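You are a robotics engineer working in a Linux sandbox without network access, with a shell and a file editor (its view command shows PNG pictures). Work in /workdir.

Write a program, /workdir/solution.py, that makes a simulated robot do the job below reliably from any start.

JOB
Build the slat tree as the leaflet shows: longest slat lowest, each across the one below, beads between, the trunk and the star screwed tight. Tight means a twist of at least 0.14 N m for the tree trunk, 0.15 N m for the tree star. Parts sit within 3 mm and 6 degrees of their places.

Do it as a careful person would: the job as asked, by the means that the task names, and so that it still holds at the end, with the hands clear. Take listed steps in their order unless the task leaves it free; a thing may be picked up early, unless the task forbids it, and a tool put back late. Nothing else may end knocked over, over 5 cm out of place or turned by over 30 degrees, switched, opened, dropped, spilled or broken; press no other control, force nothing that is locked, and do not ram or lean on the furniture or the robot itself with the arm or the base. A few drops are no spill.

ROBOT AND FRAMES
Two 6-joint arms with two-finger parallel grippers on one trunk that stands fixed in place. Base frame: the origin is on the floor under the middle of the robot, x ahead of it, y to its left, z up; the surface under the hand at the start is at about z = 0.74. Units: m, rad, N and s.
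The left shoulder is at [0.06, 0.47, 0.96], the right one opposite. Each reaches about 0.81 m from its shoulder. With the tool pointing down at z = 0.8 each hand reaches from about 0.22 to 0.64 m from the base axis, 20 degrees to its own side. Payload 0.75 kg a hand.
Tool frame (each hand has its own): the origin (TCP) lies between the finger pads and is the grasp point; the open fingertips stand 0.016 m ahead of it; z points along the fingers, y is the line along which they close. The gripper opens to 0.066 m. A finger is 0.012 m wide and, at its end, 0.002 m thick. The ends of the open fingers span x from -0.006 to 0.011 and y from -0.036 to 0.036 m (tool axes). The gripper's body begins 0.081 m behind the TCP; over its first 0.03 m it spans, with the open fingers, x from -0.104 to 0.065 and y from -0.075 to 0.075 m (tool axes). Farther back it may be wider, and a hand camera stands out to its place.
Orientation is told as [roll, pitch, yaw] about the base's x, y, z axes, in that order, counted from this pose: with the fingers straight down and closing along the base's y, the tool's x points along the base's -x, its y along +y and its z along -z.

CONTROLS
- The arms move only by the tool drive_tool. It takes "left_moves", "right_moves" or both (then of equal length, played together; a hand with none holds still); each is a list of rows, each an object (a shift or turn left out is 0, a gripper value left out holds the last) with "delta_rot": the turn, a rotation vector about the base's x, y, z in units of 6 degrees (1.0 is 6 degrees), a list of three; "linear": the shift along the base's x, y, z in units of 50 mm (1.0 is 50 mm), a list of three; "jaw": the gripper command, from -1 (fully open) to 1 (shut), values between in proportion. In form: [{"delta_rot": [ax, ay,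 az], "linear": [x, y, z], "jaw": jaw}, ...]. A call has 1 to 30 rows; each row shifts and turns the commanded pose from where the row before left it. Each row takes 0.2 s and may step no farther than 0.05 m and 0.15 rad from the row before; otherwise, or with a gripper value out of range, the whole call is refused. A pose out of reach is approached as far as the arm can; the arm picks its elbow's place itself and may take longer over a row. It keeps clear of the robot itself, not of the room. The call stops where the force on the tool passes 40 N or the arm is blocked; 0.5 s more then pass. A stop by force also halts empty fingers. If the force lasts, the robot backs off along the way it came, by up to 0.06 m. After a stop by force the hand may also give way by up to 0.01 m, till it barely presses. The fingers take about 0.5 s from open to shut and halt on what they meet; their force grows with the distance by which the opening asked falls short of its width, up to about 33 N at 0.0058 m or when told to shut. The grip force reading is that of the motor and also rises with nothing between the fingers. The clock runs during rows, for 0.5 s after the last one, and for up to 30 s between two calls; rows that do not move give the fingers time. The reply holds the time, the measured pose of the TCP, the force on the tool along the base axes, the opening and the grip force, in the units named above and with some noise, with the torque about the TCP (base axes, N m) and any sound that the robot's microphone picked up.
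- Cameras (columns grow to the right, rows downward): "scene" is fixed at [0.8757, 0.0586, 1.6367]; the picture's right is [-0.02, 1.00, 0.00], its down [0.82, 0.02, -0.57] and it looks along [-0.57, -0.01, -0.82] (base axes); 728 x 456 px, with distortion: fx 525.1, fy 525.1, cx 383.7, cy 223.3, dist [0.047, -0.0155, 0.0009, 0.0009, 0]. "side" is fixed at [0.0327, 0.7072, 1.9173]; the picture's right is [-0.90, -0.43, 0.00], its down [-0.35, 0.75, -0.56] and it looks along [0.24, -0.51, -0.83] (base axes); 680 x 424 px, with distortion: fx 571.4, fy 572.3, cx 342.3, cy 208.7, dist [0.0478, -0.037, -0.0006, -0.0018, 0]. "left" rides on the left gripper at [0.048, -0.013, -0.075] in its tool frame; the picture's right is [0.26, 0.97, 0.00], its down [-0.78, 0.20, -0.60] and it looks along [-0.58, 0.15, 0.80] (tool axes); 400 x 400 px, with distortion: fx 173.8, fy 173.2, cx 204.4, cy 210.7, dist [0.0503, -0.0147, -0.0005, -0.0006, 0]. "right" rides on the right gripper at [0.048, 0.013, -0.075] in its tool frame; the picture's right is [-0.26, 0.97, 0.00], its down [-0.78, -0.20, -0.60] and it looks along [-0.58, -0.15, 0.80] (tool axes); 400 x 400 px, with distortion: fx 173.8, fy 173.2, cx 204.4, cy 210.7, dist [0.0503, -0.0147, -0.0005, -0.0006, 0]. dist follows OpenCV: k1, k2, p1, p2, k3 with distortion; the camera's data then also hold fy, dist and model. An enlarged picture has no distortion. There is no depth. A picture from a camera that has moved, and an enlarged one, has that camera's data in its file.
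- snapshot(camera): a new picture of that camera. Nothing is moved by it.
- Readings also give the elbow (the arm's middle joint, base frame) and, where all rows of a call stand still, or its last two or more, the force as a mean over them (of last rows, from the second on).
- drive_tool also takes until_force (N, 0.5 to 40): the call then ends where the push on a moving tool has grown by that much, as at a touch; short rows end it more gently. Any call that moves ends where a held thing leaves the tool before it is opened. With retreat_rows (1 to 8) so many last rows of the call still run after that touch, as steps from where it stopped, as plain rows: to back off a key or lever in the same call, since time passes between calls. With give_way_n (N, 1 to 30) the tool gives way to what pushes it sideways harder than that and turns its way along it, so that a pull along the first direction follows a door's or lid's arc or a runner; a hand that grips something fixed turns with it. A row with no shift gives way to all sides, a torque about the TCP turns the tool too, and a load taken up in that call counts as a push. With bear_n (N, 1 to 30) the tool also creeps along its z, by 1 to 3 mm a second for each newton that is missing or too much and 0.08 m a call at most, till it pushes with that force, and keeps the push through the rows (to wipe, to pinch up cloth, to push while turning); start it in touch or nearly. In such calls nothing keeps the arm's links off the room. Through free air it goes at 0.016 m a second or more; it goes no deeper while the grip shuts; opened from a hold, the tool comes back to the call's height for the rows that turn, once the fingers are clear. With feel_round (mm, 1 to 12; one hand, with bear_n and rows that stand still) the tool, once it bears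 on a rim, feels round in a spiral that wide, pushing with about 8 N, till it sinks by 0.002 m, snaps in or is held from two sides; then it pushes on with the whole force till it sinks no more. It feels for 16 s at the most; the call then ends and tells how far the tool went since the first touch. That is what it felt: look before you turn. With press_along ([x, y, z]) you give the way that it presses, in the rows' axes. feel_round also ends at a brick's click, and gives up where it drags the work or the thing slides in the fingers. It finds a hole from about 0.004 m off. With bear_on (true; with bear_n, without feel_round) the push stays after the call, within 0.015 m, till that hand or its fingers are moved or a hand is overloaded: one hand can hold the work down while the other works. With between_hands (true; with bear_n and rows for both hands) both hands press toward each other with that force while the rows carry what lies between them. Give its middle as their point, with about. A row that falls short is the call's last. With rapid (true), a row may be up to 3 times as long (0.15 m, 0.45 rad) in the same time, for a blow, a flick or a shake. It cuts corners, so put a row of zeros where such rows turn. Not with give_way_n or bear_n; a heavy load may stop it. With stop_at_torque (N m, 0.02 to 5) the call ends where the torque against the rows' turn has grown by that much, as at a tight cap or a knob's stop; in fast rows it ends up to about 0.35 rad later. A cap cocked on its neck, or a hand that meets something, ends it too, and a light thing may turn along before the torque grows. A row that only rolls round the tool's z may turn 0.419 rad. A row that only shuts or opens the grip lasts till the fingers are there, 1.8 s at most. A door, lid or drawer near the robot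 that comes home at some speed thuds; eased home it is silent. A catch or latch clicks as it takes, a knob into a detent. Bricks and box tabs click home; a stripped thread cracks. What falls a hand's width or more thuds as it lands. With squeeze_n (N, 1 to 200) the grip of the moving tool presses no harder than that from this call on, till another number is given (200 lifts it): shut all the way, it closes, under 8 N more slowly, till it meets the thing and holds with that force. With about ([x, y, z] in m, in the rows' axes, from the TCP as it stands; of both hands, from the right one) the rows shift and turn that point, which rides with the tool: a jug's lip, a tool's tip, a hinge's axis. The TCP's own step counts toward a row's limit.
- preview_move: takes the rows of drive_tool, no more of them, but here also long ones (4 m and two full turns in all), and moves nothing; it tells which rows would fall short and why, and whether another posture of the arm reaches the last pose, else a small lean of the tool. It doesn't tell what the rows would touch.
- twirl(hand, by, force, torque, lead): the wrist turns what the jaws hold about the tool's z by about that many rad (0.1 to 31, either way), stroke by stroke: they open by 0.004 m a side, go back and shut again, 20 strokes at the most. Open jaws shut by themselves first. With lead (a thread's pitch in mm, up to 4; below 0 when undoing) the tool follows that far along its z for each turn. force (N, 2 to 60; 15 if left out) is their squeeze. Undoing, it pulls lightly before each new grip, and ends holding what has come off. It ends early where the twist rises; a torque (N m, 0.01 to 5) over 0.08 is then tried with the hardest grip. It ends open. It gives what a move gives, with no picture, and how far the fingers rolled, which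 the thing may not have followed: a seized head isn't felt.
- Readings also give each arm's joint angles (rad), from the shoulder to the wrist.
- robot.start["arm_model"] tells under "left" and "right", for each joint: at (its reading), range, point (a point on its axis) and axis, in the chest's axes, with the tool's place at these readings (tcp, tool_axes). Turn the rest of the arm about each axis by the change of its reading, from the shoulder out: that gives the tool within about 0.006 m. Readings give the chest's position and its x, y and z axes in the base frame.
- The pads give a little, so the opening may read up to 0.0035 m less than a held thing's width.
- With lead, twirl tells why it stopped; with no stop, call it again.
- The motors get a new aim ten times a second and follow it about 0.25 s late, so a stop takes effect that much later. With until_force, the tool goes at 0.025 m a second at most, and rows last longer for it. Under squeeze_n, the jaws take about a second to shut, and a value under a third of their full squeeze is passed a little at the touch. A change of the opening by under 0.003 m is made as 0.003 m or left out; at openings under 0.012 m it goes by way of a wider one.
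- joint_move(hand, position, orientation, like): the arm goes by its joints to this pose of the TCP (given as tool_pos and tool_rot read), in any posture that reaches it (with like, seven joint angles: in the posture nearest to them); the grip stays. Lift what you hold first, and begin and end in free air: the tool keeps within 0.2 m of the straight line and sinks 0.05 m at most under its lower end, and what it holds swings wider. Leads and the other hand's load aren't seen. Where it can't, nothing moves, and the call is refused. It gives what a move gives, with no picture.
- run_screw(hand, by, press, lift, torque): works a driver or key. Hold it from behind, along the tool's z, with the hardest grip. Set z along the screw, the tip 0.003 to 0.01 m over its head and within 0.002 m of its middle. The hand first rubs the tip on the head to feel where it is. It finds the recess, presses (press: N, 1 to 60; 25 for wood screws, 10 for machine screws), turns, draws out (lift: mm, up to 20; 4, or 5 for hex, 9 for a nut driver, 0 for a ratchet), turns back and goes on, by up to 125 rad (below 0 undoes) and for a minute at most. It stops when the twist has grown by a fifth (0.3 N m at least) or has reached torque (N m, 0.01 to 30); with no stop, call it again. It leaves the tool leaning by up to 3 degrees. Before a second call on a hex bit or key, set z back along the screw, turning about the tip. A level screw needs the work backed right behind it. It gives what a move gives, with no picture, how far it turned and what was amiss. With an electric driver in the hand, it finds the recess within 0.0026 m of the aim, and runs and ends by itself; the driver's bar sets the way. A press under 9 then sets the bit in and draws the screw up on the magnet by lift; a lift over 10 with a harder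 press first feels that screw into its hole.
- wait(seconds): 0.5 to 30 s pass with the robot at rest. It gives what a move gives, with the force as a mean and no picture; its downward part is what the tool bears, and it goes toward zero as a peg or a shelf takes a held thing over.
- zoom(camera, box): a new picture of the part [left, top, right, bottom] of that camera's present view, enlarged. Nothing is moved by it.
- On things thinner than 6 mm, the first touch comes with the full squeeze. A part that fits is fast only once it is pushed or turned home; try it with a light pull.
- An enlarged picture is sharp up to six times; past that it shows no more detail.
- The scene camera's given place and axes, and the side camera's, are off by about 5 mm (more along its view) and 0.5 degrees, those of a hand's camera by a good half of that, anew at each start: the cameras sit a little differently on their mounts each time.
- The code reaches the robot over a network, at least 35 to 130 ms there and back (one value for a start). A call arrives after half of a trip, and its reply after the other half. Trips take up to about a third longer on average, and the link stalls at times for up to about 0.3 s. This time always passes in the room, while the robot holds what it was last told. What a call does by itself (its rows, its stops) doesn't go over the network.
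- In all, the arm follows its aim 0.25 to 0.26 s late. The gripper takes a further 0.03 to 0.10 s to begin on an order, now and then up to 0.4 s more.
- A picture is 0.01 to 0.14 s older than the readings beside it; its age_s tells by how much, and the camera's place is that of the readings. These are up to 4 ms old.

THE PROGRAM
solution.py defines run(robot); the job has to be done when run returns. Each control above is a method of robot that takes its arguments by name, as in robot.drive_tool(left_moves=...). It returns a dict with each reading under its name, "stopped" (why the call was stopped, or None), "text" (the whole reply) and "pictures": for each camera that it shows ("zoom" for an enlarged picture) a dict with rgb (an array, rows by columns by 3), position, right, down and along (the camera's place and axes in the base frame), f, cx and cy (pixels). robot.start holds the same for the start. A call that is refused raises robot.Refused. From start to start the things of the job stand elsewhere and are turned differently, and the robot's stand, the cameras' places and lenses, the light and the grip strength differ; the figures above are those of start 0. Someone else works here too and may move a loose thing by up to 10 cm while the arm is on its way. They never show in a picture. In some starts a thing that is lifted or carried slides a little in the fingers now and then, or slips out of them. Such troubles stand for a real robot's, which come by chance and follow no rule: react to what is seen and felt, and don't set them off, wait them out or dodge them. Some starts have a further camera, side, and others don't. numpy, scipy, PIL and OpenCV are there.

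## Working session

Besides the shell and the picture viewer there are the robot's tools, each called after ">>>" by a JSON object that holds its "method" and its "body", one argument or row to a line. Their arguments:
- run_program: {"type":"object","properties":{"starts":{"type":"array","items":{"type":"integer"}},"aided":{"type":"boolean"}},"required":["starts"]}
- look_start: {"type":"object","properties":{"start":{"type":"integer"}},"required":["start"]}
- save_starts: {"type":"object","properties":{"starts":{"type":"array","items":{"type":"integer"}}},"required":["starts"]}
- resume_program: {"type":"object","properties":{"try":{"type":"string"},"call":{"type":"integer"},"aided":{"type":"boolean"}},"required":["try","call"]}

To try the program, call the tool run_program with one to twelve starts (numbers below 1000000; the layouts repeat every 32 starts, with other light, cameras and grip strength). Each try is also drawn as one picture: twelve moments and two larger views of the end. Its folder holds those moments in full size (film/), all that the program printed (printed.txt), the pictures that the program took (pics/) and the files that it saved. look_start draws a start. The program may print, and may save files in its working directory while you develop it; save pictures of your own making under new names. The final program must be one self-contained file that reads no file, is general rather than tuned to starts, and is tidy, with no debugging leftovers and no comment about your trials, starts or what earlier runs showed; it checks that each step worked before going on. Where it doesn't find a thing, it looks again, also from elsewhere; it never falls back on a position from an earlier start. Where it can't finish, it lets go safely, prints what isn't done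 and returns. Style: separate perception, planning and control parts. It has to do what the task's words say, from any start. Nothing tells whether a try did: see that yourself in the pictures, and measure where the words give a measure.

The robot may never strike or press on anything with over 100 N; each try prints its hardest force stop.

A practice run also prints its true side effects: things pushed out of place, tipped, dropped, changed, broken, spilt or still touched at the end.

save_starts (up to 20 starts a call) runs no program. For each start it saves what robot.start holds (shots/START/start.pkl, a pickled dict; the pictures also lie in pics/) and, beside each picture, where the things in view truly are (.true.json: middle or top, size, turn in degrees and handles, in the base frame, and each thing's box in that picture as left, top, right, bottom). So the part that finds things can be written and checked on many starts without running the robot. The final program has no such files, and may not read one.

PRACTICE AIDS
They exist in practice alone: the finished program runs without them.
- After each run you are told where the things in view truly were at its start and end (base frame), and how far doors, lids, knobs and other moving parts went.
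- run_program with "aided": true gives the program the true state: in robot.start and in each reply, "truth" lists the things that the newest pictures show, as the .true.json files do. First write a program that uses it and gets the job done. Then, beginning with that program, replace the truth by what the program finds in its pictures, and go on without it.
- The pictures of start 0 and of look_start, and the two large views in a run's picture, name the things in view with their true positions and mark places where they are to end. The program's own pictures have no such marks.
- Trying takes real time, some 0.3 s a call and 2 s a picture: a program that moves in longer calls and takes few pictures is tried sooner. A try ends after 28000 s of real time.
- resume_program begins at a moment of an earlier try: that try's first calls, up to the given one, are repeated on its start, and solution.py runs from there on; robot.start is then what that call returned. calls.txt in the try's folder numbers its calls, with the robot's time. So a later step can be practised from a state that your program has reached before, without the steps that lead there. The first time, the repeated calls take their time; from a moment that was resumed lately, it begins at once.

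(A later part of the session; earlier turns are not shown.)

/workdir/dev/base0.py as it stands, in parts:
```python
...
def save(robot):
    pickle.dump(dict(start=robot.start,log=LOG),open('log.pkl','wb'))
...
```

View /workdir/runs/057_start322/film.png

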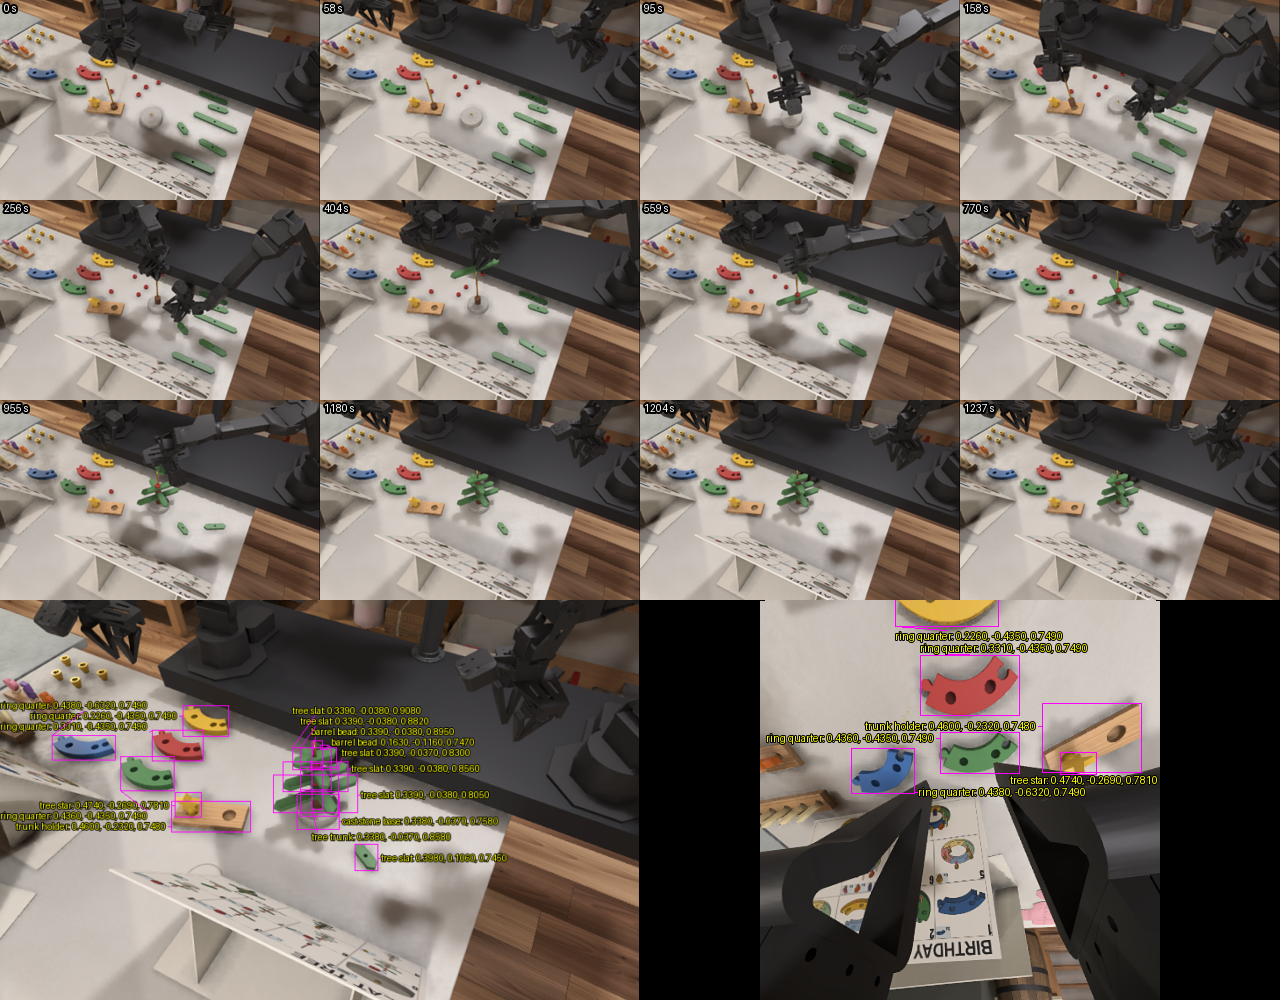

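```bash
cd /workdir; cat src/40_space.py src/42_plan.py
```

```text
# ======================================================================================
# Planning, 1: clearances and routes
# ======================================================================================

TRAVEL_ROOM = 18 * MM


def strain(q):
    """How awkward a posture is; infinite near a joint's end, the arm's full stretch or a straight wrist."""
    if q[1] > -0.13 or not 0.38 < q[2] < 2.4 or not 0.25 < q[4] < 2.1 or np.abs(q).max() > 2.95:
        return np.inf
    return 25 * max(0, q[1] + 0.17) + 2 * max(0, 0.75 - q[2]) + 2 * max(0, 0.6 - q[4]) + 0.25 * abs(q[3]) + 0.08 * abs(q[5])


def level(yaw):
    return np.array([np.cos(yaw), np.sin(yaw), 0.0])


def far_side(marks, y):
    """How far out the table is known to be free; the leaflet may stand a little askew."""
    return (marks[:, 0] - 0.14 * np.abs(y[:, None] - marks[:, 1])).max(1)


def clearances(balls, others):
    """Each ball's distance from the nearest of some others."""
    return (cdist(balls[:, :3], others[:, :3]) - others[:, 3]).min(1) - balls[:, 3]


class Body:
    """An arm with its fingers at some opening and perhaps a load, as balls."""

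    def __init__(self, hand, gap, load=None, grip=None):
        self.hand, self.load = hand, load
        fingers = np.repeat(FINGER_BALLS + (0, gap / 2, 0, 0), 2, axis=0)
        fingers[::2, 1] *= -1
        self.riders = fingers[::-1]
        if load is not None:
            self.riders = np.vstack([self.riders, carry_balls(grip, balls_of(load.kind, load.length))])

    @classmethod
    def of(cls, hand):
        load = hand.load()
        return cls(hand, hand.gap, load, load and load.local)

    def balls(self, q):
        arm = self.hand.body_balls(q) + (0, 0, 0, 4 * MM)
        return np.vstack([arm, carry_balls(self.hand.arm.true_pose(q), self.riders)])


class Space:
    """The room as one body may use it. Past the farthest parts stands the leaflet, which leans back."""

    def __init__(self, scene, body, spared=(), rivals=None, travelling=False):
        """Fingertips and load may touch the spared things. Rivals are balls of the other arm."""
        self.body, self.hand, self.marks, self.rivals = body, body.hand, scene.marks(), rivals
        self.travelling = travelling
        pieces = [(None, DECK.planes)]
        for thing in scene.world.things:
            if thing is not body.load and thing.parent not in [hand.tool for hand in scene.world.hands]:
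                pieces += [(thing, solid.planes @ inverse(thing.pose())) for solid in thing.solids]
        self.planes = np.concatenate([planes for _, planes in pieces])
        self.starts = np.cumsum([0] + [len(planes) for _, planes in pieces[:-1]])
        count = len(body.balls(self.hand.arm.read))
        self.first_load = count - len(body.riders) + 2 * len(FINGER_BALLS)
        self.spared = np.outer(np.arange(count) >= self.first_load - 20, [thing in spared for thing, _ in pieces])

    @classmethod
    def for_travel(cls, scene, hand):
        other = hand.other()
        return cls(scene, Body.of(hand), rivals=Body.of(other).balls(other.arm.read), travelling=True)

    def gaps(self, q):
        """Each ball's distance from the nearest obstacle."""
        balls = self.body.balls(q)
        x, y, z, radii = balls.T
        things = np.maximum.reduceat(balls[:, :3] @ self.planes[:, :3].T + self.planes[:, 3], self.starts, axis=1)
        wall = far_side(self.marks, y) + 0.055 + 0.45 * (z - TABLE_Z)
        floor = z - TABLE_Z + (-12 * MM if self.travelling else 8 * MM)
        if not self.travelling:
            floor[self.first_load:] = np.inf
        gaps = np.minimum(np.where(self.spared, np.inf, things).min(1), np.minimum(wall - x, floor))
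        if self.rivals is not None:
            gaps = np.minimum(gaps, clearances(balls, self.rivals) + radii)
        if self.travelling and self.body.load is not None:     # a load is kept over the table
            k = self.first_load
            gaps[k] = min(gaps[k], x[k] + radii[k] + 2 * TRAVEL_ROOM - self.marks[:, 0].min())
        return gaps - radii

    def costs(self, poses):
        """Costs of a row of tool poses, as far as they are within reach and touch nothing."""
        costs, last = [], None
        for pose in poses:
            q = self.hand.joints_for(pose)
            if strain(q) == np.inf or (last is not None and np.abs(q - last).max() > 0.9):
                break
            room, last = self.gaps(q).min(), q
            if room < 2 * MM:
                break
            costs.append(strain(q) + max(0.0, 1 - room / (10 * MM)))
        return costs

    def cost(self, poses):
        costs = self.costs(poses)
        return max(costs) if len(costs) == len(poses) else np.inf


class Router:
    """Finds a way through free air as straight legs in joint space, by a lazy graph search."""

    LEVERS = np.array([0.6, 0.6, 0.5, 0.25, 0.25, 0.12])

    def __init__(self, scene, hand, goal, room):
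        self.hand, self.ends, self.room, self.random = hand, [hand.arm.read, goal], room, scene.world.random
        self.space = Space.for_travel(scene, hand)
        self.limits = [(self.space.body.balls(q)[:, :3], self.space.gaps(q) - 2 * MM) for q in self.ends]

    def free(self, q):
        """Near either end a ball may have as little room as it has there."""
        centres = self.space.body.balls(q)[:, :3]
        needed = [gaps + 0.1 * (self.room >= TRAVEL_ROOM) * np.linalg.norm(centres - there, axis=1) for there, gaps in self.limits]
        return (self.space.gaps(q) >= np.minimum(np.minimum(*needed), self.room)).all()

    def free_leg(self, a, b):
        count = int(np.abs(b - a) @ self.LEVERS / (15 * MM)) + 2
        return all(self.free(a + (b - a) * k / count) for k in self.random.permutation(np.arange(1, count)))

    def stops(self):
        stops = []
        for q in self.ends:
            pose = self.hand.arm.true_pose(q)
            stops += [self.hand.arm.joints_for(shifted(pose, rise * UP - back * level(q[0])))
                      for rise in (0.05, 0.12, 0.2, 0.28) for back in (0, 0.06, 0.14)]
            stops += [self.hand.arm.joints_for(shifted(pose, 0.012 * UP + 0.08 * level(k * np.pi / 4))) for k in range(8)]
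            stops += [self.hand.arm.joints_for(frame(pose[:3, 3] + shift, turn_z(yaw) @ pose[:3, :3]))
                      for *shift, yaw in self.random.normal((0, 0, 0.05, 0), (0.05, 0.07, 0.04, 0.4), (40, 4))]
        for share in self.random.random(80):
            blend = (1 - share) * self.ends[0] + share * self.ends[1]
            stops.append(blend + self.random.normal((0, -0.35, 0.1, 0, 0, 0), (0.3, 0.3, 0.35, 0.5, 0.4, 0.5)))
        return [q for q in stops if strain(q) < np.inf and self.free(q)]

    def route(self):
        """The stops on the way, with the goal, or None."""
        if clearances(self.space.body.balls(self.ends[1]), self.space.rivals).min() < -5 * MM:
            return None
        if self.free_leg(*self.ends):
            return self.ends[1:]
        stops, checked = np.array(self.ends + self.stops()), set()
        lengths = cdist(stops * self.LEVERS, stops * self.LEVERS) + 0.1
        lengths[0, 1] = lengths[1, 0] = np.inf
        while True:
            distances, before = dijkstra(lengths, indices=1, return_predecessors=True)
            if distances[0] == np.inf:
                return None
            way = [0]
            while way[-1] != 1:
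                way.append(before[way[-1]])
            for a, b in zip(way, way[1:]):
                if (a, b) not in checked and not self.free_leg(stops[a], stops[b]):
                    lengths[a, b] = lengths[b, a] = np.inf
                    break
                checked.add((a, b))
            else:
                return list(stops[way[1:]])


# ======================================================================================
# Planning, 2: grasps, stances and places
# ======================================================================================

HOVER = 35 * MM
PRESS_GAP, PRESSING_TIPS = 14 * MM, (8 * MM, 0, FINGERTIP)
ANY_YAW = np.arange(24) * 15 * DEG
LEANS = np.array([0, 15, -15, 25, -25, 35, -35, 43, 50]) * DEG
# The hand's opening, the part's width in it, and the heights of the fingertips and of the part's top.
HOLDS = {'slat': (42 * MM, SLAT_WIDTH, 2 * MM, SLAT_HEIGHT),
         'bead': (38 * MM, 2 * BEAD_RADIUS, 2 * MM, BEAD_HEIGHT),
         'base': (30 * MM, 7.7 * MM, BASE_HEIGHT + 2 * MM, STUD_TOP),
         'trunk': (30 * MM, 2 * ROD_RADIUS, TRUNK_HEIGHT - 46 * MM, TRUNK_HEIGHT),
         'star': (42 * MM, STAR_THICKNESS, 29 * MM, STAR_HEIGHT)}
# Out at the end of the reach a flat part may be taken askew (turn, roll): the fingers set it straight.
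SKEWS = {'slat': [(s * a, t * b) for a, b in ((0, 7), (0, 11), (0, 15), (10, 0), (10, 7), (14, 11)) for s in (-1, 1) for t in (-1, 1)],
         'star': [(s * a, t * b) for a, b in ((14, 0), (28, 0), (28, 6), (36, 8)) for s in (-1, 1) for t in (-1, 1)]}
# Where on its axis a lying part is pinched, and its width there.
GIRDLES = {'bead': (BEAD_HEIGHT / 2, 2 * BEAD_RADIUS), 'trunk': (100 * MM, 2 * ROD_RADIUS), 'star': (47.6 * MM, 53 * MM)}
BACK_TO_TCP = frame((0, 0, -PAD))
# Viewpoints of the left hand (x, y, z, turn). The short tour tells the arm's errors apart; the long one leaves nothing unseen.
SHORT_TOUR = [(0.33, 0.25, 1.0, -50), (0.36, 0.3, 0.93, 0), (0.35, 0.13, 0.98, 50), (0.3, 0.1, 0.9, 115)]
LONG_TOUR = [(x, y, 1.02, yaw) for x, y, yaw in ((0.22, 0.15, 50), (0.25, 0, 100), (0.24, 0.02, 10), (0.24, 0.27, 0), (0.4, 0.3, -70),
                                                 (0.47, 0.3, 0), (0.46, 0.12, 10), (0.38, -0.02, 30), (0.46, 0.12, 120), (0.36, 0.3, 130))]


def pinch_rise(lean):
    """How far the pinch lies above the lowest corner of the fingertips."""
    return (FINGERTIP - PAD) * np.cos(lean) + 7 * MM * abs(np.sin(lean))


class Grasp:
    """A hand's pose at an upright part, and the part's pose in the hand once that is shut."""

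    def __init__(self, hand, thing, yaw, lean, offset=0.0, skew=0.0, roll=0.0):
        self.hand, self.thing, self.style, self.roll = hand, thing, (hand.name, lean, offset), roll
        self.opening, self.width, tips, top = HOLDS[thing.kind]
        self.hover = top - tips + HOVER
        if roll and thing.kind == 'slat':       # the upper fingertip must still reach down the slat's side
            self.opening, tips = self.width + 10 * MM + 40 * MM * abs(skew), 0.7 * MM
        pinch = np.array([offset, 0, tips + pinch_rise(lean)])
        self.grip = inverse(frame(pinch, tool_axes(0, lean)) @ BACK_TO_TCP)
        self.local = frame(turn_z(yaw) @ pinch + UP * self.opening / 2 * abs(np.sin(roll)),
                           turn_z(skew) @ turn_x(roll) @ tool_axes(yaw, lean)) @ BACK_TO_TCP
        self.cost = 0.5 * abs(lean) + 12 * abs(offset) + 3 * abs(skew) + 6 * abs(roll)

    def pose(self, rise=0.0):
        return shifted(self.thing.pose() @ self.local, rise * UP)

    def approach(self):
        return [self.pose(rise) for rise in np.linspace(self.hover, 0, 2 + int(self.hover / (25 * MM)))]


class SideGrasp(Grasp):
    """A grasp of a lying part. The fingers lean toward its underside, which for a bead may be either end."""

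    def __init__(self, hand, thing, lean, flipped, offset):
        self.hand, self.thing, self.style, self.roll, self.cost = hand, thing, (hand.name, lean, offset), 0.0, 20 * abs(offset)
        height, self.width = GIRDLES[thing.kind]
        self.opening, self.hover = min(self.width + 20 * MM, FULL_GAP), 55 * MM
        pose = thing.pose() @ (frame((0, 0, BEAD_HEIGHT), turn_x(np.pi)) if flipped else np.eye(4))
        pinch, yaw = carry(pose, (0, 0, height + offset)), np.arctan2(-pose[1, 2], -pose[0, 2])
        pinch[2] = max(pinch[2], TABLE_Z + 1.5 * MM + pinch_rise(lean))
        tool = frame(pinch, tool_axes(yaw + np.pi * (lean < 0), lean)) @ BACK_TO_TCP
        self.local, self.grip = inverse(thing.pose()) @ tool, inverse(tool) @ pose


class Rake(Grasp):
    """A corner of the shut fingertips in the hole of a part that lies too near the deck, leaning away from that."""

    WAY = np.array([75 * MM, 0, 0])

    def __init__(self, hand, thing, turned, lean):
        self.hand, self.thing, self.style, self.cost = hand, thing, (hand.name, lean, 0.0), abs(turned) + abs(abs(lean) - 39 * DEG)
        self.opening, self.hover = 0.0, 45 * MM
        axes, half = tool_axes(turned + np.pi * (lean > 0), lean), HOLDS[thing.kind][3] / 2
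        top = thing.above(half) + (BEAD_RADIUS if thing.lying() else half) * UP
        self.local = inverse(thing.pose()) @ frame(top - axes @ (np.sign(lean) * 6 * MM, 0, FINGERTIP), axes)

    def pose(self, rise=0.0):
        return shifted(super().pose(rise), (0.8 * rise, 0, 0))


class Target:
    """Where a load has to come down: on a point, with one of some headings, and how deep from there."""

    def __init__(self, point, yaws=ANY_YAW, depth=0.0, spared=(), upright=False, screwed=False, tilt=np.eye(3)):
        self.point, self.yaws, self.depth, self.spared, self.tilt = point, yaws, depth, spared, tilt
        self.upright, self.screwed = upright, screwed      # to be held from above; to be turned clockwise then
        self.offset = np.zeros(3)

    def pose(self, yaw, rise=0.0):
        return frame(self.point() + self.offset + rise * UP, turn_z(yaw) @ self.tilt)

    def sunk(self, load):
        return self.point()[2] - load.place()[2]


def press_pose(base, yaw, lean):
    """Both fingertips on the base's top, near the rim."""
    axes = tool_axes(yaw, lean)
    return frame(base.above(BASE_HEIGHT) - 38 * MM * level(yaw) - axes @ PRESSING_TIPS, axes)


def press_approach(base, yaw, lean):
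    pose = press_pose(base, yaw, lean)
    return [shifted(pose, MM * (up * UP - back * level(yaw))) for up, back in ((35, 55), (14, 10), (7, 2), (2, 0))]


def collar_pose(base, yaw, lean, back=0.0):
    return frame(base.above(BASE_HEIGHT + 20 * MM), tool_axes(yaw, lean)) @ frame((0, 0, -back))


class Planner:
    def __init__(self, scene):
        self.scene, self.hands = scene, scene.world.hands
        self.work_spot, self.parkings = None, {}
        self.tried = Counter()      # things and their styles of grasp, so that a repeat may differ

    def lowering(self, hand, thing, grip, target, start=None):
        """The cost, the heading and the depth of the best way down to a target with a load."""
        if target.upright and slant(grip) > 8 * DEG:
            return np.inf, None, None
        space = Space(self.scene, Body(hand, HOLDS[thing.kind][1], thing, grip), target.spared)
        rises = np.r_[HOVER, HOVER / 2, -np.linspace(0, target.depth, int(np.ceil(target.depth / (10 * MM))) + 1)]
        options, best = [], (np.inf, None, None)
        for yaw in target.yaws:
            q = hand.joints_for(target.pose(yaw, HOVER) @ inverse(grip))
            if start is not None and target.screwed and slant(grip) < 8 * DEG:
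                options.append((strain(q), abs(q[5] + 2.4), yaw))
            else:
                options.append((strain(q), 0 if start is None else 0.4 * np.abs(q - start)[3:].max(), yaw))
        for least, detour, yaw in sorted(options, key=lambda option: option[0] + option[1]):
            if least + detour >= best[0]:
                break
            costs = space.costs([target.pose(yaw, rise) @ inverse(grip) for rise in rises])
            if len(costs) >= min(len(rises), 6):
                depth = -rises[len(costs) - 1]
                cost = max(costs[:3]) + detour + 15 * max(0.0, target.depth - depth - 45 * MM)
                best = min(best, (cost, yaw, depth), key=lambda option: option[0])
        return best

    def grasps(self, thing, hands):
        if thing.lying():
            return [SideGrasp(hand, thing, lean, flipped, offset * MM) for hand in hands for lean in np.r_[LEANS, -DEG, 56 * DEG]
                    for flipped in {False, thing.kind == 'bead'} for offset in ((0, -35, 35) if thing.kind == 'trunk' else [0])]
        flat = thing.kind in SKEWS
        offsets = [d for d in np.array([0, 20, -20, 38, -38]) * MM if abs(d) <= max(0, thing.length / 2 - 35 * MM)]
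        skews = np.array([(0, 0)] + sorted(set(SKEWS.get(thing.kind, [])))) * DEG
        return [Grasp(hand, thing, yaw, lean, offset, *skew) for hand in hands for lean in LEANS
                for yaw in ((0, np.pi) if flat else ANY_YAW) for offset in offsets for skew in skews]

    def best_grasp(self, options, use=lambda grasp: 0.0, spared=(), rivals=None):
        """The cheapest of some grasps, counting the cost of what is to be done with it; or None."""
        ranked = sorted(((grasp.cost + strain(grasp.hand.joints_for(grasp.pose())), grasp) for grasp in options),
                        key=lambda option: option[0])
        best, best_cost, uses, spaces = None, np.inf, {}, {}
        for least, grasp in ranked:
            if least >= best_cost:
                break
            if least + uses.get(grasp.style, 0) >= best_cost:
                continue
            key = grasp.hand, grasp.opening
            if key not in spaces:
                spaces[key] = Space(self.scene, Body(*key), (grasp.thing, *spared), rivals)
            cost = grasp.cost + spaces[key].cost(grasp.approach())
            if cost < best_cost:
                if grasp.style not in uses:
                    uses[grasp.style] = use(grasp)
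                if cost + uses[grasp.style] < best_cost:
                    best, best_cost = grasp, cost + uses[grasp.style]
        return best

    def grasp_for(self, thing, target, hands):
        """A grasp that serves the target, else one by which the part can be laid where another does."""
        options = self.grasps(thing, [hand for hand in self.hands if not hand.load()])
        for grasp in options:
            grasp.cost += 0.3 * self.tried[thing, grasp.style]
        direct = target and self.best_grasp([grasp for grasp in options if grasp.hand in hands],
                                            lambda grasp: self.lowering(grasp.hand, thing, grasp.grip, target)[0])
        return direct or self.best_grasp(
            options, lambda grasp: 0 if self.resting_place(grasp.hand, thing, grasp.grip, target, hands) else np.inf)

    def squaring(self, slat, angle, tree):
        """A grasp of a threaded slat that turns it about the trunk by an angle as the fingers shut."""
        options = [Grasp(hand, slat, yaw, lean, offset) for hand in self.hands for yaw in (0, np.pi) for lean in LEANS
                   for offset in np.array([0, 15, -15, 28, -28, 42, -42, 56, -56]) * MM if abs(offset) < slat.length / 2 - 16 * MM]
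        top = max(part.above(HOLDS[part.kind][3])[2] for part in tree)
        for grasp in options:
            grasp.local = frame(axes=turn_z(angle)) @ grasp.local
            grasp.hover = max(grasp.hover, top - slat.place()[2] + 20 * MM)
        return self.best_grasp(options, spared=[thing for thing in tree if thing.place()[2] < slat.place()[2]])

    def raking(self, thing):
        options = [Rake(hand, thing, turned * DEG, lean * DEG) for hand in self.hands if not hand.load()
                   for turned in (0, 12, -12) for lean in (30, 39, 48, -30, -39, -48)]
        return self.best_grasp(options, lambda rake: Space(self.scene, Body(rake.hand, rake.opening), [thing]).cost(
            [shifted(rake.pose(), share * Rake.WAY) for share in (0.5, 1)]))

    def free_places(self, thing):
        """Poses on the table, amid the kit's other parts and clear of them, of the work and of strange things."""
        marks, own = self.scene.marks(), balls_of(thing.kind, thing.length)
        low, high = np.maximum(marks.min(0), (0.27, -1)), marks.max(0)
        others = np.vstack([other.balls() for other in self.scene.world.things if other is not thing]
                           + [np.r_[self.work_spot, TABLE_Z, 0.085], self.scene.clutter])
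        for x in np.arange(low[0], high[0], 0.02):
            for y in np.arange(low[1], high[1], 0.02):
                for yaw in ANY_YAW[::2]:
                    balls = carry_balls(resting((x, y), yaw), own)
                    places = balls[:, :2]
                    if (cdist(places, others[:, :2]) - balls[:, 3:] - others[:, 3]).min() < 18 * MM:
                        continue
                    if (places >= low).all() and (places <= high).all() and (places[:, 0] < far_side(marks, places[:, 1])).all():
                        yield resting((x, y), yaw)

    def resting_place(self, hand, thing, grip, target=None, hands=()):
        """A target on the table for a load, from where a grasp serves the true target; or None.

        A bead that is held from the side may be set on its rim, from where it tips upright.
        """
        seconds = [Grasp(other, thing, 0, lean) for other in hands for lean in LEANS] if target else []
        seconds = [(grasp.cost + self.lowering(grasp.hand, thing, grasp.grip, target)[0], grasp) for grasp in seconds]
        seconds = sorted((option for option in seconds if option[0] < np.inf), key=lambda option: option[0])[:3]
        steepest = 56 * DEG if grip[0, 2] < 0 else 35 * DEG
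        tipping = np.clip(slant(grip) - steepest + 10 * DEG, 0, 35 * DEG) if thing.kind == 'bead' and slant(grip) > steepest else 0
        tilt, options = turn(tipping * unit(np.cross(UP, grip[2, :3]))), []
        for pose in self.free_places(thing):
            cost = strain(hand.joints_for(pose @ frame(axes=tilt) @ inverse(grip))) + 2 * norm(pose[:2, 3] - thing.place()[:2])
            cost += 10 * max(0.0, 0.16 - norm(pose[:2, 3] - self.work_spot))
            if cost < np.inf and not target:
                options.append((cost, pose, None, None))
            for use, grasp in seconds if cost < np.inf else []:
                for yaw in (0, np.pi) if thing.kind in SKEWS else ANY_YAW[::3]:
                    again = pose @ frame(axes=turn_z(yaw)) @ grasp.local
                    options.append((cost + use + strain(grasp.hand.joints_for(again)), pose, grasp, again))
        for cost, pose, grasp, again in sorted(options, key=lambda option: option[0])[:300]:
            place = Target((pose[:3, 3] + 9 * MM * np.sin(tipping) * UP).copy, [heading(pose)], tilt=tilt)
            if cost < np.inf and self.lowering(hand, thing, grip, place)[0] < np.inf and (
                    grasp is None or Space(self.scene, Body(grasp.hand, grasp.opening), [thing]).cost(
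                        [shifted(again, grasp.hover * UP), again]) < 1.5):
                return place
        return None

    def choose_work_spot(self, base):
        """Where both hands reach the tree's top, on the table and with room around it."""
        left, right = self.hands
        others = [(thing, thing.balls()) for thing in self.scene.world.things if thing is not base]
        front = max(0.32, self.scene.marks()[:, 0].min() + 0.018)

        def cost(spot):
            point = np.r_[spot, TABLE_Z]
            total = 200 * max(0, right.distance(point) - 0.515) + 8 * max(0, left.distance(point) - 0.57)
            total += 20 * max(0, 0.47 - right.distance(point)) + 6 * max(0, 0.34 - spot[0])
            for thing, balls in others:
                room = (np.linalg.norm(balls[:, :2] - spot, axis=1) - balls[:, 3]).min() - BASE_RADIUS
                if thing.kind in ('bead', 'slat'):
                    total += 0.6 * (room < 12 * MM) + 5 * np.clip(50 * MM - room, 0, 40 * MM)
                else:
                    total += 30 * max(0, (30 if thing.kind == 'holder' else 75) * MM - room)
            return total + 0.3 * (norm(spot - base.place()[:2]) > 1 * MM)

        spots = [np.array([x, y]) for x in front + np.arange(0, 0.09, 0.01) for y in np.arange(-0.14, 0.05, 0.01)]
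        self.work_spot = min(spots + [base.place()[:2]], key=cost)

    def tree_balls(self):
        """The room that the tree will take."""
        foot = np.r_[self.work_spot, TABLE_Z]
        return np.vstack([carry_balls(frame(foot), balls_of('base', 0)), np.c_[foot + rings([(0.07, 0.075)], 14), np.full(14, 0.022)],
                          [np.r_[foot + z * UP, radius] for z, radius in ((0.11, 0.06), (0.15, 0.045), (0.19, 0.03))]])

    def in_the_way(self):
        """The beads and slats that lie where the base is to stand, or that the tree would bar from the hands."""
        def barred(thing):
            balls = thing.balls()
            room = (np.linalg.norm(balls[:, :2] - self.work_spot, axis=1) - balls[:, 3]).min() - BASE_RADIUS
            return room < 10 * MM or (room < 0.12 and not self.best_grasp(self.grasps(thing, self.hands), rivals=self.tree_balls()))

        return [thing for thing in self.scene.world.things if thing.kind in ('bead', 'slat') and thing.parent is None and barred(thing)]

    def presses(self, hand, base):
        """Costs, headings and leans with which a hand can hold the base down, the best first."""
        space, azimuth = Space(self.scene, Body(hand, PRESS_GAP), [base]), hand.azimuth(base.place())
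        options = [(space.cost(press_approach(base, azimuth + turned, lean)) + 4 * lean + abs(turned), azimuth + turned, lean)
                   for turned in np.arange(-48, 49, 4) * DEG for lean in (56 * DEG, 61 * DEG)]
        return sorted(option for option in options if option[0] < np.inf)

    def first_heading(self, hand, base, slat, tip):
        """A heading of the lowest slat that lets a hand thread both ways and later reach the base between them."""
        grips = [inverse(Grasp(hand, slat, yaw, lean).local) for lean in LEANS for yaw in (0, np.pi)]

        def threading(yaw):
            return min([4] + [strain(hand.joints_for(frame(tip + HOVER * UP, turn_z(yaw)) @ inverse(grip))) for grip in grips])

        options = [(cost + 8 * abs(off) + threading(yaw + off + 45 * DEG) + threading(yaw + off - 45 * DEG), yaw + off)
                   for cost, yaw, _ in self.presses(hand, base) for off in (-3 * DEG, 0, 3 * DEG)]
        return min(options, default=(0, hand.azimuth(tip)))[1] + 45 * DEG

    def collar_stroke(self, hand, base, trunk, rivals):
        """Heading, lean and sweep of a clockwise stroke on the trunk's collar, or None."""
        space = Space(self.scene, Body(hand, 42 * MM), [base, trunk], rivals)
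        best = np.inf, None
        for lean in np.array([56, 52, -48]) * DEG:
            for sweep in np.array([36, 24]) * DEG:
                for yaw in hand.azimuth(base.place()) + np.arange(-40, 100, 8) * DEG + (lean < 0) * np.pi:
                    poses = [collar_pose(base, yaw, lean, back) for back in (0.07, 0.035, 0)]
                    poses += [collar_pose(base, yaw - share * sweep, lean) for share in (0.33, 0.67, 1)]
                    poses += [collar_pose(base, yaw - sweep, lean, back) for back in (0.035, 0.07)]
                    cost = space.cost(poses) - 2 * sweep + 0.5 * (lean < 0)
                    if cost < best[0]:
                        best = cost, (yaw, lean, sweep)
        return best[1]

    def parking(self, hand):
        """A pose high over the table's edge that hides little from the fixed cameras."""
        table = np.stack(np.meshgrid(np.arange(0.22, 0.62, 0.03), np.arange(-0.3, 0.34, 0.03), [TABLE_Z]), -1).reshape(-1, 3)

        def hiding(pose):
            balls, total = Body(hand, FULL_GAP).balls(hand.joints_for(pose)), 0.0
            for name in self.scene.fixed:
                gaps, along = ray_gaps(self.scene.cameras[name].given[:3, 3], table, balls[:, :3])
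                total += ((gaps < balls[:, 3] + 10 * MM) & (along < 1)).any(1).mean() * (1 if name == 'scene' else 0.3)
            return total

        if hand not in self.parkings:
            places = np.array([(0.22, 0.27, 1.03), (0.17, 0.2, 1.03), (0.3, 0.3, 1.12), (0.36, 0.45, 1.02)]) * (1, hand.side, 1)
            poses = [frame(place, tool_axes(hand.azimuth(place), 0)) for place in places]
            self.parkings[hand] = poses[np.argmin([hiding(pose) + 0.03 * (k > 0) for k, pose in enumerate(poses)])]
        return self.parkings[hand]

    def standby(self, hand, point, rivals):
        """A pose that faces the point and keeps well clear of the other arm's balls."""
        space = Space(self.scene, Body.of(hand) if hand.load() else Body(hand, FULL_GAP), rivals=rivals, travelling=True)
        for distance in (0.24, 0.29, 0.35):
            for turned in np.array([25, 45, 5]) * DEG:
                yaw = hand.azimuth(point) - hand.side * turned
                pose = frame(np.r_[point[:2], 0.96] - distance * level(yaw), tool_axes(yaw, 12 * DEG))
                q = hand.joints_for(pose)
                if strain(q) < np.inf and space.gaps(q).min() > 30 * MM:
                    return pose
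        return self.parking(hand)

    def route(self, hand, pose):
        """The stops on a way through free air, with as much room as is to be had; or None."""
        routes = (Router(self.scene, hand, hand.joints_for(pose), room).route() for room in (TRAVEL_ROOM, 12 * MM, 7 * MM))
        return next(filter(None, routes), None)

    def viewpoints(self, hand, tour):
        """The poses of a tour that the hand can get to, each from where it then is."""
        for x, y, z, yaw in tour:
            pose = frame((x, y * hand.side, z), tool_axes(-yaw * hand.side * DEG, 0))
            q = hand.joints_for(pose)
            if strain(q) < np.inf and Space.for_travel(self.scene, hand).gaps(q).min() > 12 * MM and self.route(hand, pose):
                yield pose
```

```bash
cd /workdir; grep -n "DECK" src/*.py; sed -n 1,12p runs/057_start322/calls.txt | cut -c1-200; ls runs/057_start322/pics | grep -E "scene" | grep png | head -40; cat dev/rs.py; python - <<'EOF'
from PIL import Image
import glob
fs=sorted(glob.glob('/workdir/runs/057_start322/film/*.png'))
ims=[Image.open(f) for f in fs]
print(ims[0].size)
W,H=ims[0].size
sel=[0,1,2,3,5,7]
box=(int(W*.25),int(H*.15),int(W*.8),int(H*.7))
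cr=[ims[i].crop(box).resize((660,int(660*(box[3]-box[1])/(box[2]-box[0])))) for i in sel]
w,h=cr[0].size
o=Image.new('RGB',(2*w,3*h))
for k,c in enumerate(cr): o.paste(c,((k%2)*w,(k//2)*h))
o.save('/workdir/dev/a.png')
EOF
```

```text
src/20_shapes.py:143:DECK = box((-300, -700, 778), (181, 700, 841))    # the robot's own platform, in the base frame
src/32_filter.py:177:        enters, leaves = ray_spans(eye, points, np.eye(4), DECK, 2 * MM)
src/40_space.py:59:        pieces = [(None, DECK.planes)]
1 5.7 s drive_tool
2 9.8 s drive_tool
3 10.0 s snapshot
4 10.1 s snapshot
5 11.5 s zoom
6 11.9 s zoom
7 12.3 s zoom
8 12.8 s zoom
9 13.8 s drive_tool
10 19.4 s drive_tool
11 19.5 s snapshot
12 23.0 s drive_tool
000_scene.png
004_scene.png
046_scene.png
516_scene.png
793_scene.png
805_scene.png
816_scene.png
827_scene.png
838_scene.png
849_scene.png
"""offline: restore a job's state from a run and get at its logged pictures"""
from lib import *
def folder(n):
    a,_,b=str(n).partition('.');return glob.glob('/workdir/runs/%03d_start%s'%(int(a),b or '*'))[0]
def job_at(run,n):
    class Un(pickle.Unpickler):
        def persistent_load(s,p): return None if p=='robot' else globals()[p[2:]]
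        def find_class(s,m,n):
            return globals()[n] if n in globals() and not m.startswith(('numpy','collections')) else super().find_class(m,n)
    name,d=Un(open(folder(run)+'/state_%04d.pkl'%n,'rb')).load()
    job=Job.__new__(Job);job.__dict__.update(d);return job
def log(run):
    return {e['n']:e for f in sorted(glob.glob(folder(run)+'/log_*.pkl')) for e in pickle.load(open(f,'rb'))}
def view_at(job,L,n):
    m=max(k for k in L if k<n and L[k]['kind']=='move')
    for h in job.hands: h.take_reply(L[m]['r'])
    return View(job.scene.cameras[L[n]['cam']],L[n]['pic'])
(640, 400)
```

View /workdir/dev/a.png

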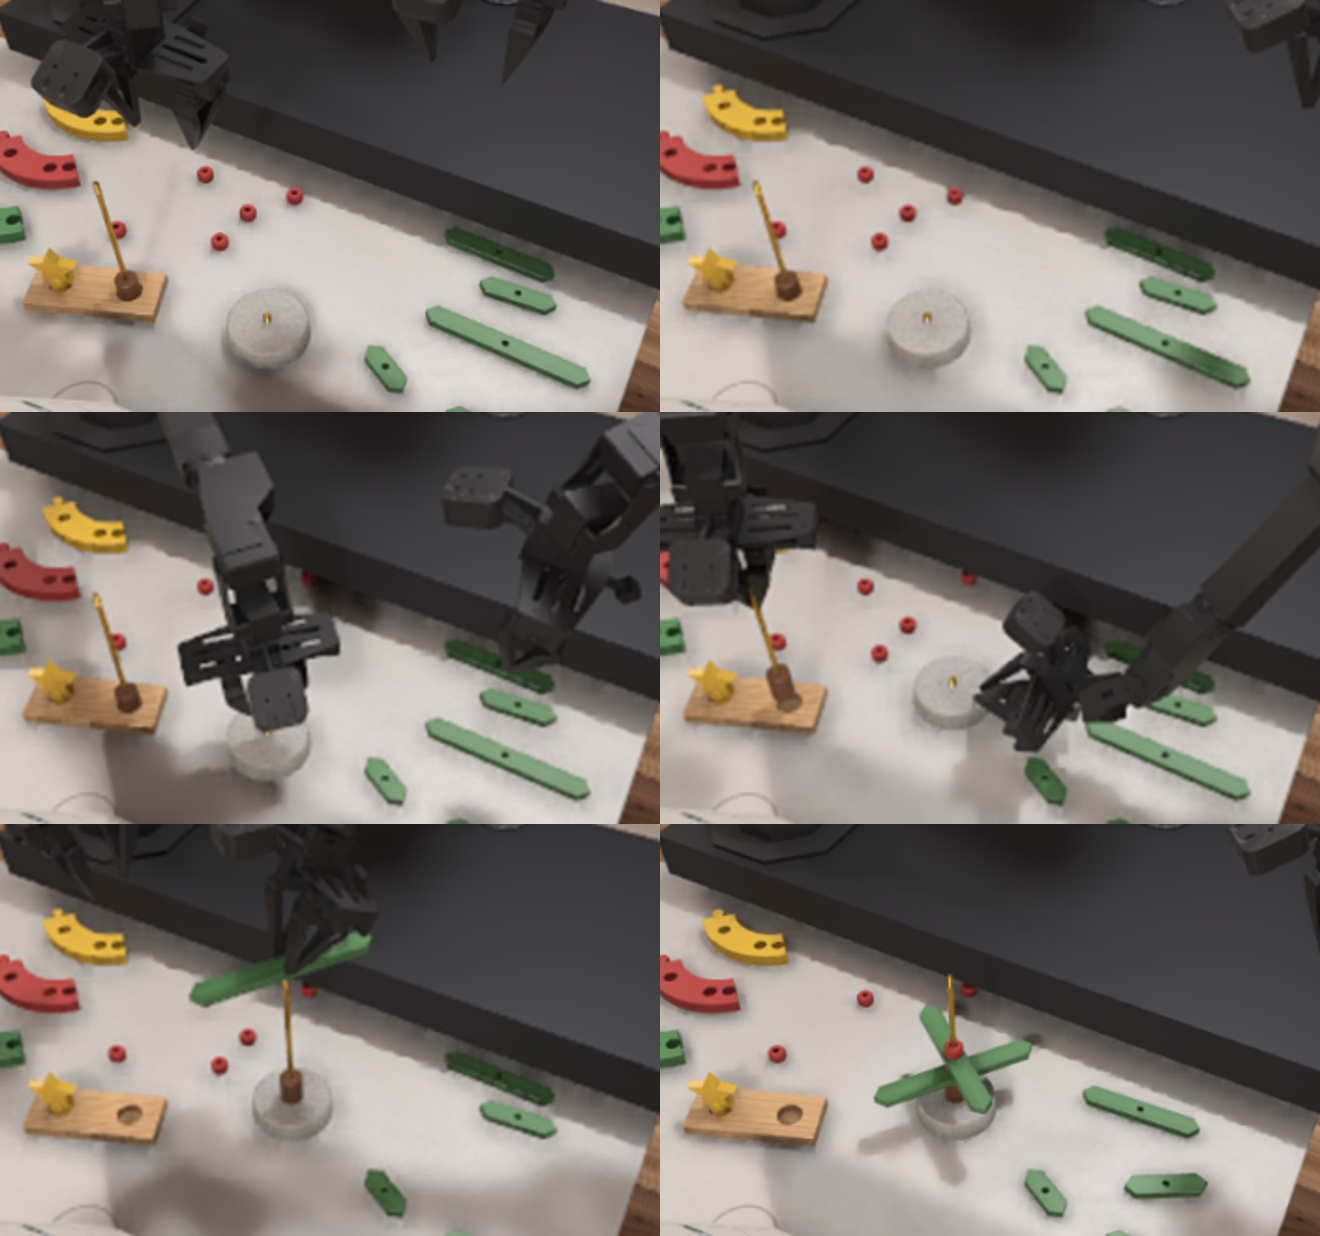

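```bash
cd /workdir; for d in runs/*_start*; do n=${d##*start}; if [ $((n % 32)) = 2 ]; then echo "$d: $(head -c 300 $d/printed.txt | tr '\n' '|')"; fi; done; sed -n 95,171p src/20_shapes.py; cat dev/lib.py | head -30; grep -l "out of reach" runs/0[3-5]*/printed.txt
```

```text
runs/027_start66: To thread bead 1: the bead is not where it was|To thread slat 3: the left hand was stopped: stopped in row 6 (left hand): the force on the tool passed its limit at 40 N (the readings are from after the stop); the commanded pose is now the measured one|To thread slat 3: the slat was out of reach|To t
runs/029_start66: To thread slat 3: the slat was out of reach|The tree is built.|calls 872 sim 1451 real 2295 cpu 112|
runs/029_start98: To thread slat 3: the slat was out of reach|The tree is built.|calls 887 sim 1454 real 2473 cpu 113|
runs/032_start130: To thread slat 3: the slat was out of reach|The tree is built.|calls 871 sim 1391 real 2321 cpu 87|
runs/036_start2: ('star', 'pick', 0.9)|DROP test|To test: the star slipped out of the right hand|TEST OK|halted|calls 119 sim 205 real 182 cpu 20|
runs/037_start162: To thread slat 3: the slat was out of reach|The tree is built.|calls 900 sim 1397 real 2672 cpu 112|
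runs/041_start194: To thread slat 3: the slat was out of reach|The tree is built.|calls 886 sim 1468 real 2197 cpu 130|
runs/043_start226: To set the base within reach: the bead is not where it was|To thread slat 3: the left hand was stopped: stopped in row 7 (left hand): the force on the tool passed its limit at 40 N (the readings are from after the stop); the commanded pose is now the measured one|The tree is built.|calls 1103 sim 17
runs/046_start258: To thread slat 3: the left hand was stopped: stopped in row 3 (left hand): the force on the tool passed its limit at 40 N (the readings are from after the stop); the commanded pose is now the measured one|To thread slat 3: no slat is to be seen|To thread slat 3: no slat is to be seen|To thread slat 
runs/047_start258: To thread slat 3: the slat was out of reach|The tree is built.|calls 975 sim 1548 real 1583 cpu 102|
runs/054_start290: To thread slat 3: the slat was out of reach|
runs/057_start322: To set the base within reach: the bead is not where it was|To thread slat 3: the slat was out of reach|To thread bead 5: the bead was out of reach|To thread bead 5: the bead was out of reach|To thread bead 5: the bead was out of reach|To thread bead 5: the bead was out of reach|To thread bead 5: the
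    return [Mouth(z, other_z, look) for z, other_z in (ends, ends[::-1]) for look in ('hole', paint)]


def slat_shape(length):
    layers = []
    for z, inset in ((0, 0.6 * MM), (0.6 * MM, 0), (SLAT_HEIGHT - 0.6 * MM, 0), (SLAT_HEIGHT, 0.6 * MM)):
        end, side = length / 2 - 0.3 * MM - 1.41 * inset, SLAT_WIDTH / 2 - inset
        neck = end - 0.92 * side
        layers.append([(x, y, z) for x, y in ((end, 0), (neck, side), (-neck, side), (-end, 0), (-neck, -side), (neck, -side))])
    return [Plank(np.concatenate(layers), 'green', waist=(0, 10 * MM - length / 2, length / 2 - 10 * MM))] + hole(SLAT_HEIGHT, 'green')


def bead_shape():
    return [lathe([(8.6, 0), (10, 2.2), (10.3, 4.2), (10.3, 10.6), (10, 12.6), (8.6, 14.8)], 'red')] + hole(BEAD_HEIGHT, 'red')


def base_shape():
    return [lathe([(47, 0), (45, 22), (43.1, 24.3)], 'stone'), Rim(43.1 * MM, BASE_HEIGHT, 'stone'),
            lathe([(3.85, 24.3), (3.85, 35.4), (2.85, 36.4)], 'yellow')]


def trunk_shape():
    return [lathe([(12, 0), (12.9, 1), (12.9, 33), (12, 34)], 'brown', (35, np.inf)), Rim(12.9 * MM, 33 * MM, 'brown'),
            lathe([(2.8, 34), (2.8, 185), (1.9, 186)], 'yellow', (0, 184.5))]


def star_shape():
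    middle = np.array([0, STAR_HEIGHT - STAR_RADIUS])
    pieces = [lathe([(11, 0), (11, 11), (8.5, 18), (5, 25)], 'yellow')]
    for k in range(5):
        corners = [middle + r * np.array([np.sin(a), np.cos(a)]) for r, a in
                   ((0, 0), (0.48 * STAR_RADIUS, (72 * k - 36) * DEG), (STAR_RADIUS, 72 * k * DEG),
                    (0.48 * STAR_RADIUS, (72 * k + 36) * DEG))]
        pieces.append(Solid([[x, s * STAR_THICKNESS / 2, z] for x, z in corners for s in (-1, 1)], 'yellow'))
    return pieces


def holder_shape():
    return [box((-74.9, -30, 0), (74.9, 30, 15.3), 'wood')]


def finger_shape(side):
    """A finger in tool axes, with its pad on the plane y = 0, from sections (half width, y, y, z)."""
    sections = [(7, 0, 2, 16), (12, 0, 9, -10), (19, 5, 17, -38), (29, 7, 27, -52), (27, 7, 27, -81)]
    corners = MM * np.array([[(s * x, side * y, z) for s in (-1, 1) for y in (inner, outer)] for x, inner, outer, z in sections])
    return [Solid(corners[:3].reshape(-1, 3), None), Solid(corners[2:].reshape(-1, 3), None)]


DECK = box((-300, -700, 778), (181, 700, 841))    # the robot's own platform, in the base frame

# Balls (x, y, z, radius) in tool axes: the finger rail, the wrist, the bracket and the camera.
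PALM_BALLS = MM * np.array(
    [(x, y, -96, 17) for x in (-15, 15) for y in (-60, -36, -12, 12, 36, 60)]
    + [(0, 0, z, 32) for z in (-125, -150, -175, -200)]
    + [(-45, 0, -125, 20), (-80, -10, -110, 25), (-80, 10, -110, 25), (53, -13, -80, 13), (53, 13, -80, 13)], float)

# Balls that fill a finger, from its tip on, with its pad on the plane y = 0.
FINGER_BALLS = MM * np.array([(side * x, y, z, radius) for x, y, z, radius in (
    (4, 1, 13, 3), (5, 2, 5, 4), (7, 4, -7, 5), (9, 7, -21, 7), (11, 11, -37, 9), (17, 17, -55, 13), (17, 17, -72, 13))
    for side in (-1, 1)], float)


def balls_of(kind, length):
    """Balls that roughly fill a part, the one at its middle first."""
    if kind == 'slat':
        ends = length / 2 / MM - 11
        return MM * np.array([(x, 0, 5, 12) for x in np.r_[0, np.linspace(-ends, ends, 8)]])
    if kind == 'holder':
        return MM * np.array([(x, 0, 0, 33) for x in (0, -55, -28, 28, 55)], float)
    if kind == 'base':
        return np.c_[np.vstack([(0, 0, 12 * MM), rings([(33 * MM, 12 * MM)], 10)]), np.full(11, 16 * MM)]
    return MM * np.array({'bead': [(0, 0, 7, 11)], 'star': [(0, 0, 39, 28), (0, 0, 7, 12)],
                          'trunk': [(0, 0, z, 15 if z < 34 else 7) for z in (90, 10, 24, 45, 60, 75, 105, 120, 150, 180)]}[kind], float)


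def carry_balls(pose, balls):
    return np.c_[carry(pose, balls[:, :3]), balls[:, 3]]
import glob,pickle,sys,numpy as np,cv2
from vw import load,sheet
for _f in sorted(glob.glob('/workdir/src/[1-6]*.py')): exec(compile(open(_f).read(),_f,'exec'))
np.set_printoptions(precision=2,suppress=True,linewidth=200)
def overlay(W,view,things=None,scale=1,fingers=False,gamma=0.75):
    im=(255*np.clip(view.rgb/255,0,1)**gamma).astype(np.uint8)
    if scale!=1: im=cv2.resize(im,None,fx=scale,fy=scale,interpolation=cv2.INTER_CUBIC)
    im=np.ascontiguousarray(im)
    def dot(p,c): cv2.circle(im,tuple(int(v) for v in np.round((p+.5)*scale-.5)),1 if scale>1 or view.lens.focal[0]>400 else 0,c,-1)
    for t in W.traces(view,W.things if things is None else things):
        for p in view.pixels(carry(t.thing.pose(),t.points)): dot(p,(255,0,255) if t.piece.paint!='red' else (0,255,255))
    if fingers:
        for h in W.hands:
            for f in h.fingers:
                for s in f.solids:
                    for p in view.pixels(carry(f.pose(),outline(view,f,s)[0])): dot(p,(255,255,0))
    return im
def from_truth(W,truth,flat=0.4,yaw=0.4):
    for t in truth:
        n=t['name'];z=TABLE_Z;L=0
        if n=='tree slat': L=t['size'][0];k,sh='slat',slat_shape(L)
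        elif n=='barrel bead': k,sh='bead',bead_shape()
        elif n=='cast stone base': k,sh='base',base_shape()
        elif n=='tree trunk': k,sh,z='trunk',trunk_shape(),TABLE_Z+TRUNK_SEAT
        elif n=='tree star': k,sh,z='star',star_shape(),TABLE_Z+STAR_SEAT
        elif n=='trunk holder': k,sh='holder',holder_shape()
        else: continue
        W.enter(Thing(k,sh,W.allot(spread(flat,yaw,0.05,0.03)),frame(t['centre'][:2]+[z],turn_z(t['yaw']*DEG)),None,L))
runs/032_start130/printed.txt
runs/037_start162/printed.txt
runs/038_start172/printed.txt
runs/041_start194/printed.txt
runs/043_start228/printed.txt
runs/044_start239/printed.txt
runs/045_start237/printed.txt
runs/047_start258/printed.txt
runs/049_start284/printed.txt
runs/050_start284/printed.txt
runs/052_start284/printed.txt
runs/054_start290/printed.txt
runs/055_start309/printed.txt
runs/057_start322/printed.txt
```

```bash
cd /workdir/dev; ls ../runs/047_start258 ../runs/041_start194 ../runs/054_start290 | grep -E "state|:" | tr '\n' ' '; grep -n "^ *[0-9]* *[0-9]*  [a-z]" ../runs/047_start258/trace.txt | head -30; grep -n "PAD\b.*=\|FINGERTIP.*=" ../src/20_shapes.py
```

```text
../runs/041_start194: state_0000.pkl state_0028.pkl state_0080.pkl state_0155.pkl state_0219.pkl state_0261.pkl state_0305.pkl state_0349.pkl state_0391.pkl state_0435.pkl state_0449.pkl state_0497.pkl state_0543.pkl state_0585.pkl state_0633.pkl state_0673.pkl state_0716.pkl state_0755.pkl state_0758.pkl state_0812.pkl state_0874.pkl state_0886.pkl ../runs/047_start258: state_0393.pkl state_0436.pkl state_0450.pkl state_0496.pkl state_0536.pkl state_0578.pkl state_0619.pkl state_0663.pkl state_0701.pkl state_0741.pkl state_0778.pkl state_0781.pkl state_0821.pkl state_0870.pkl state_0963.pkl state_0975.pkl ../runs/054_start290: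 state_0000.pkl state_0028.pkl state_0083.pkl state_0151.pkl state_0238.pkl state_0252.pkl state_0296.pkl state_0339.pkl state_0384.pkl state_0429.pkl state_0443.pkl state_0487.pkl state_0501.pkl state_0544.pkl state_0587.pkl state_0628.pkl state_0669.pkl state_0711.pkl state_0752.pkl state_0792.pkl state_0795.pkl state_0844.pkl 1: 393     0  add_layer
30: 436   684  recover 1
45: 450   691  add_layer
97: 536   859  add_layer
153: 578   920  add_layer
198: 619   983  add_layer
236: 663  1046  add_layer
279: 701  1101  add_layer
313: 741  1158  add_layer
358: 778  1208  check_slats
381: 821  1304  set_star
420: 870  1381  screw_star
522: 963  1527  check_tree
534: 975  1548  clear_hands
15:FINGERTIP = 16 * MM                         # ahead of the TCP
16:PAD = 10 * MM                               # the middle of the pinch, ahead of the TCP
```

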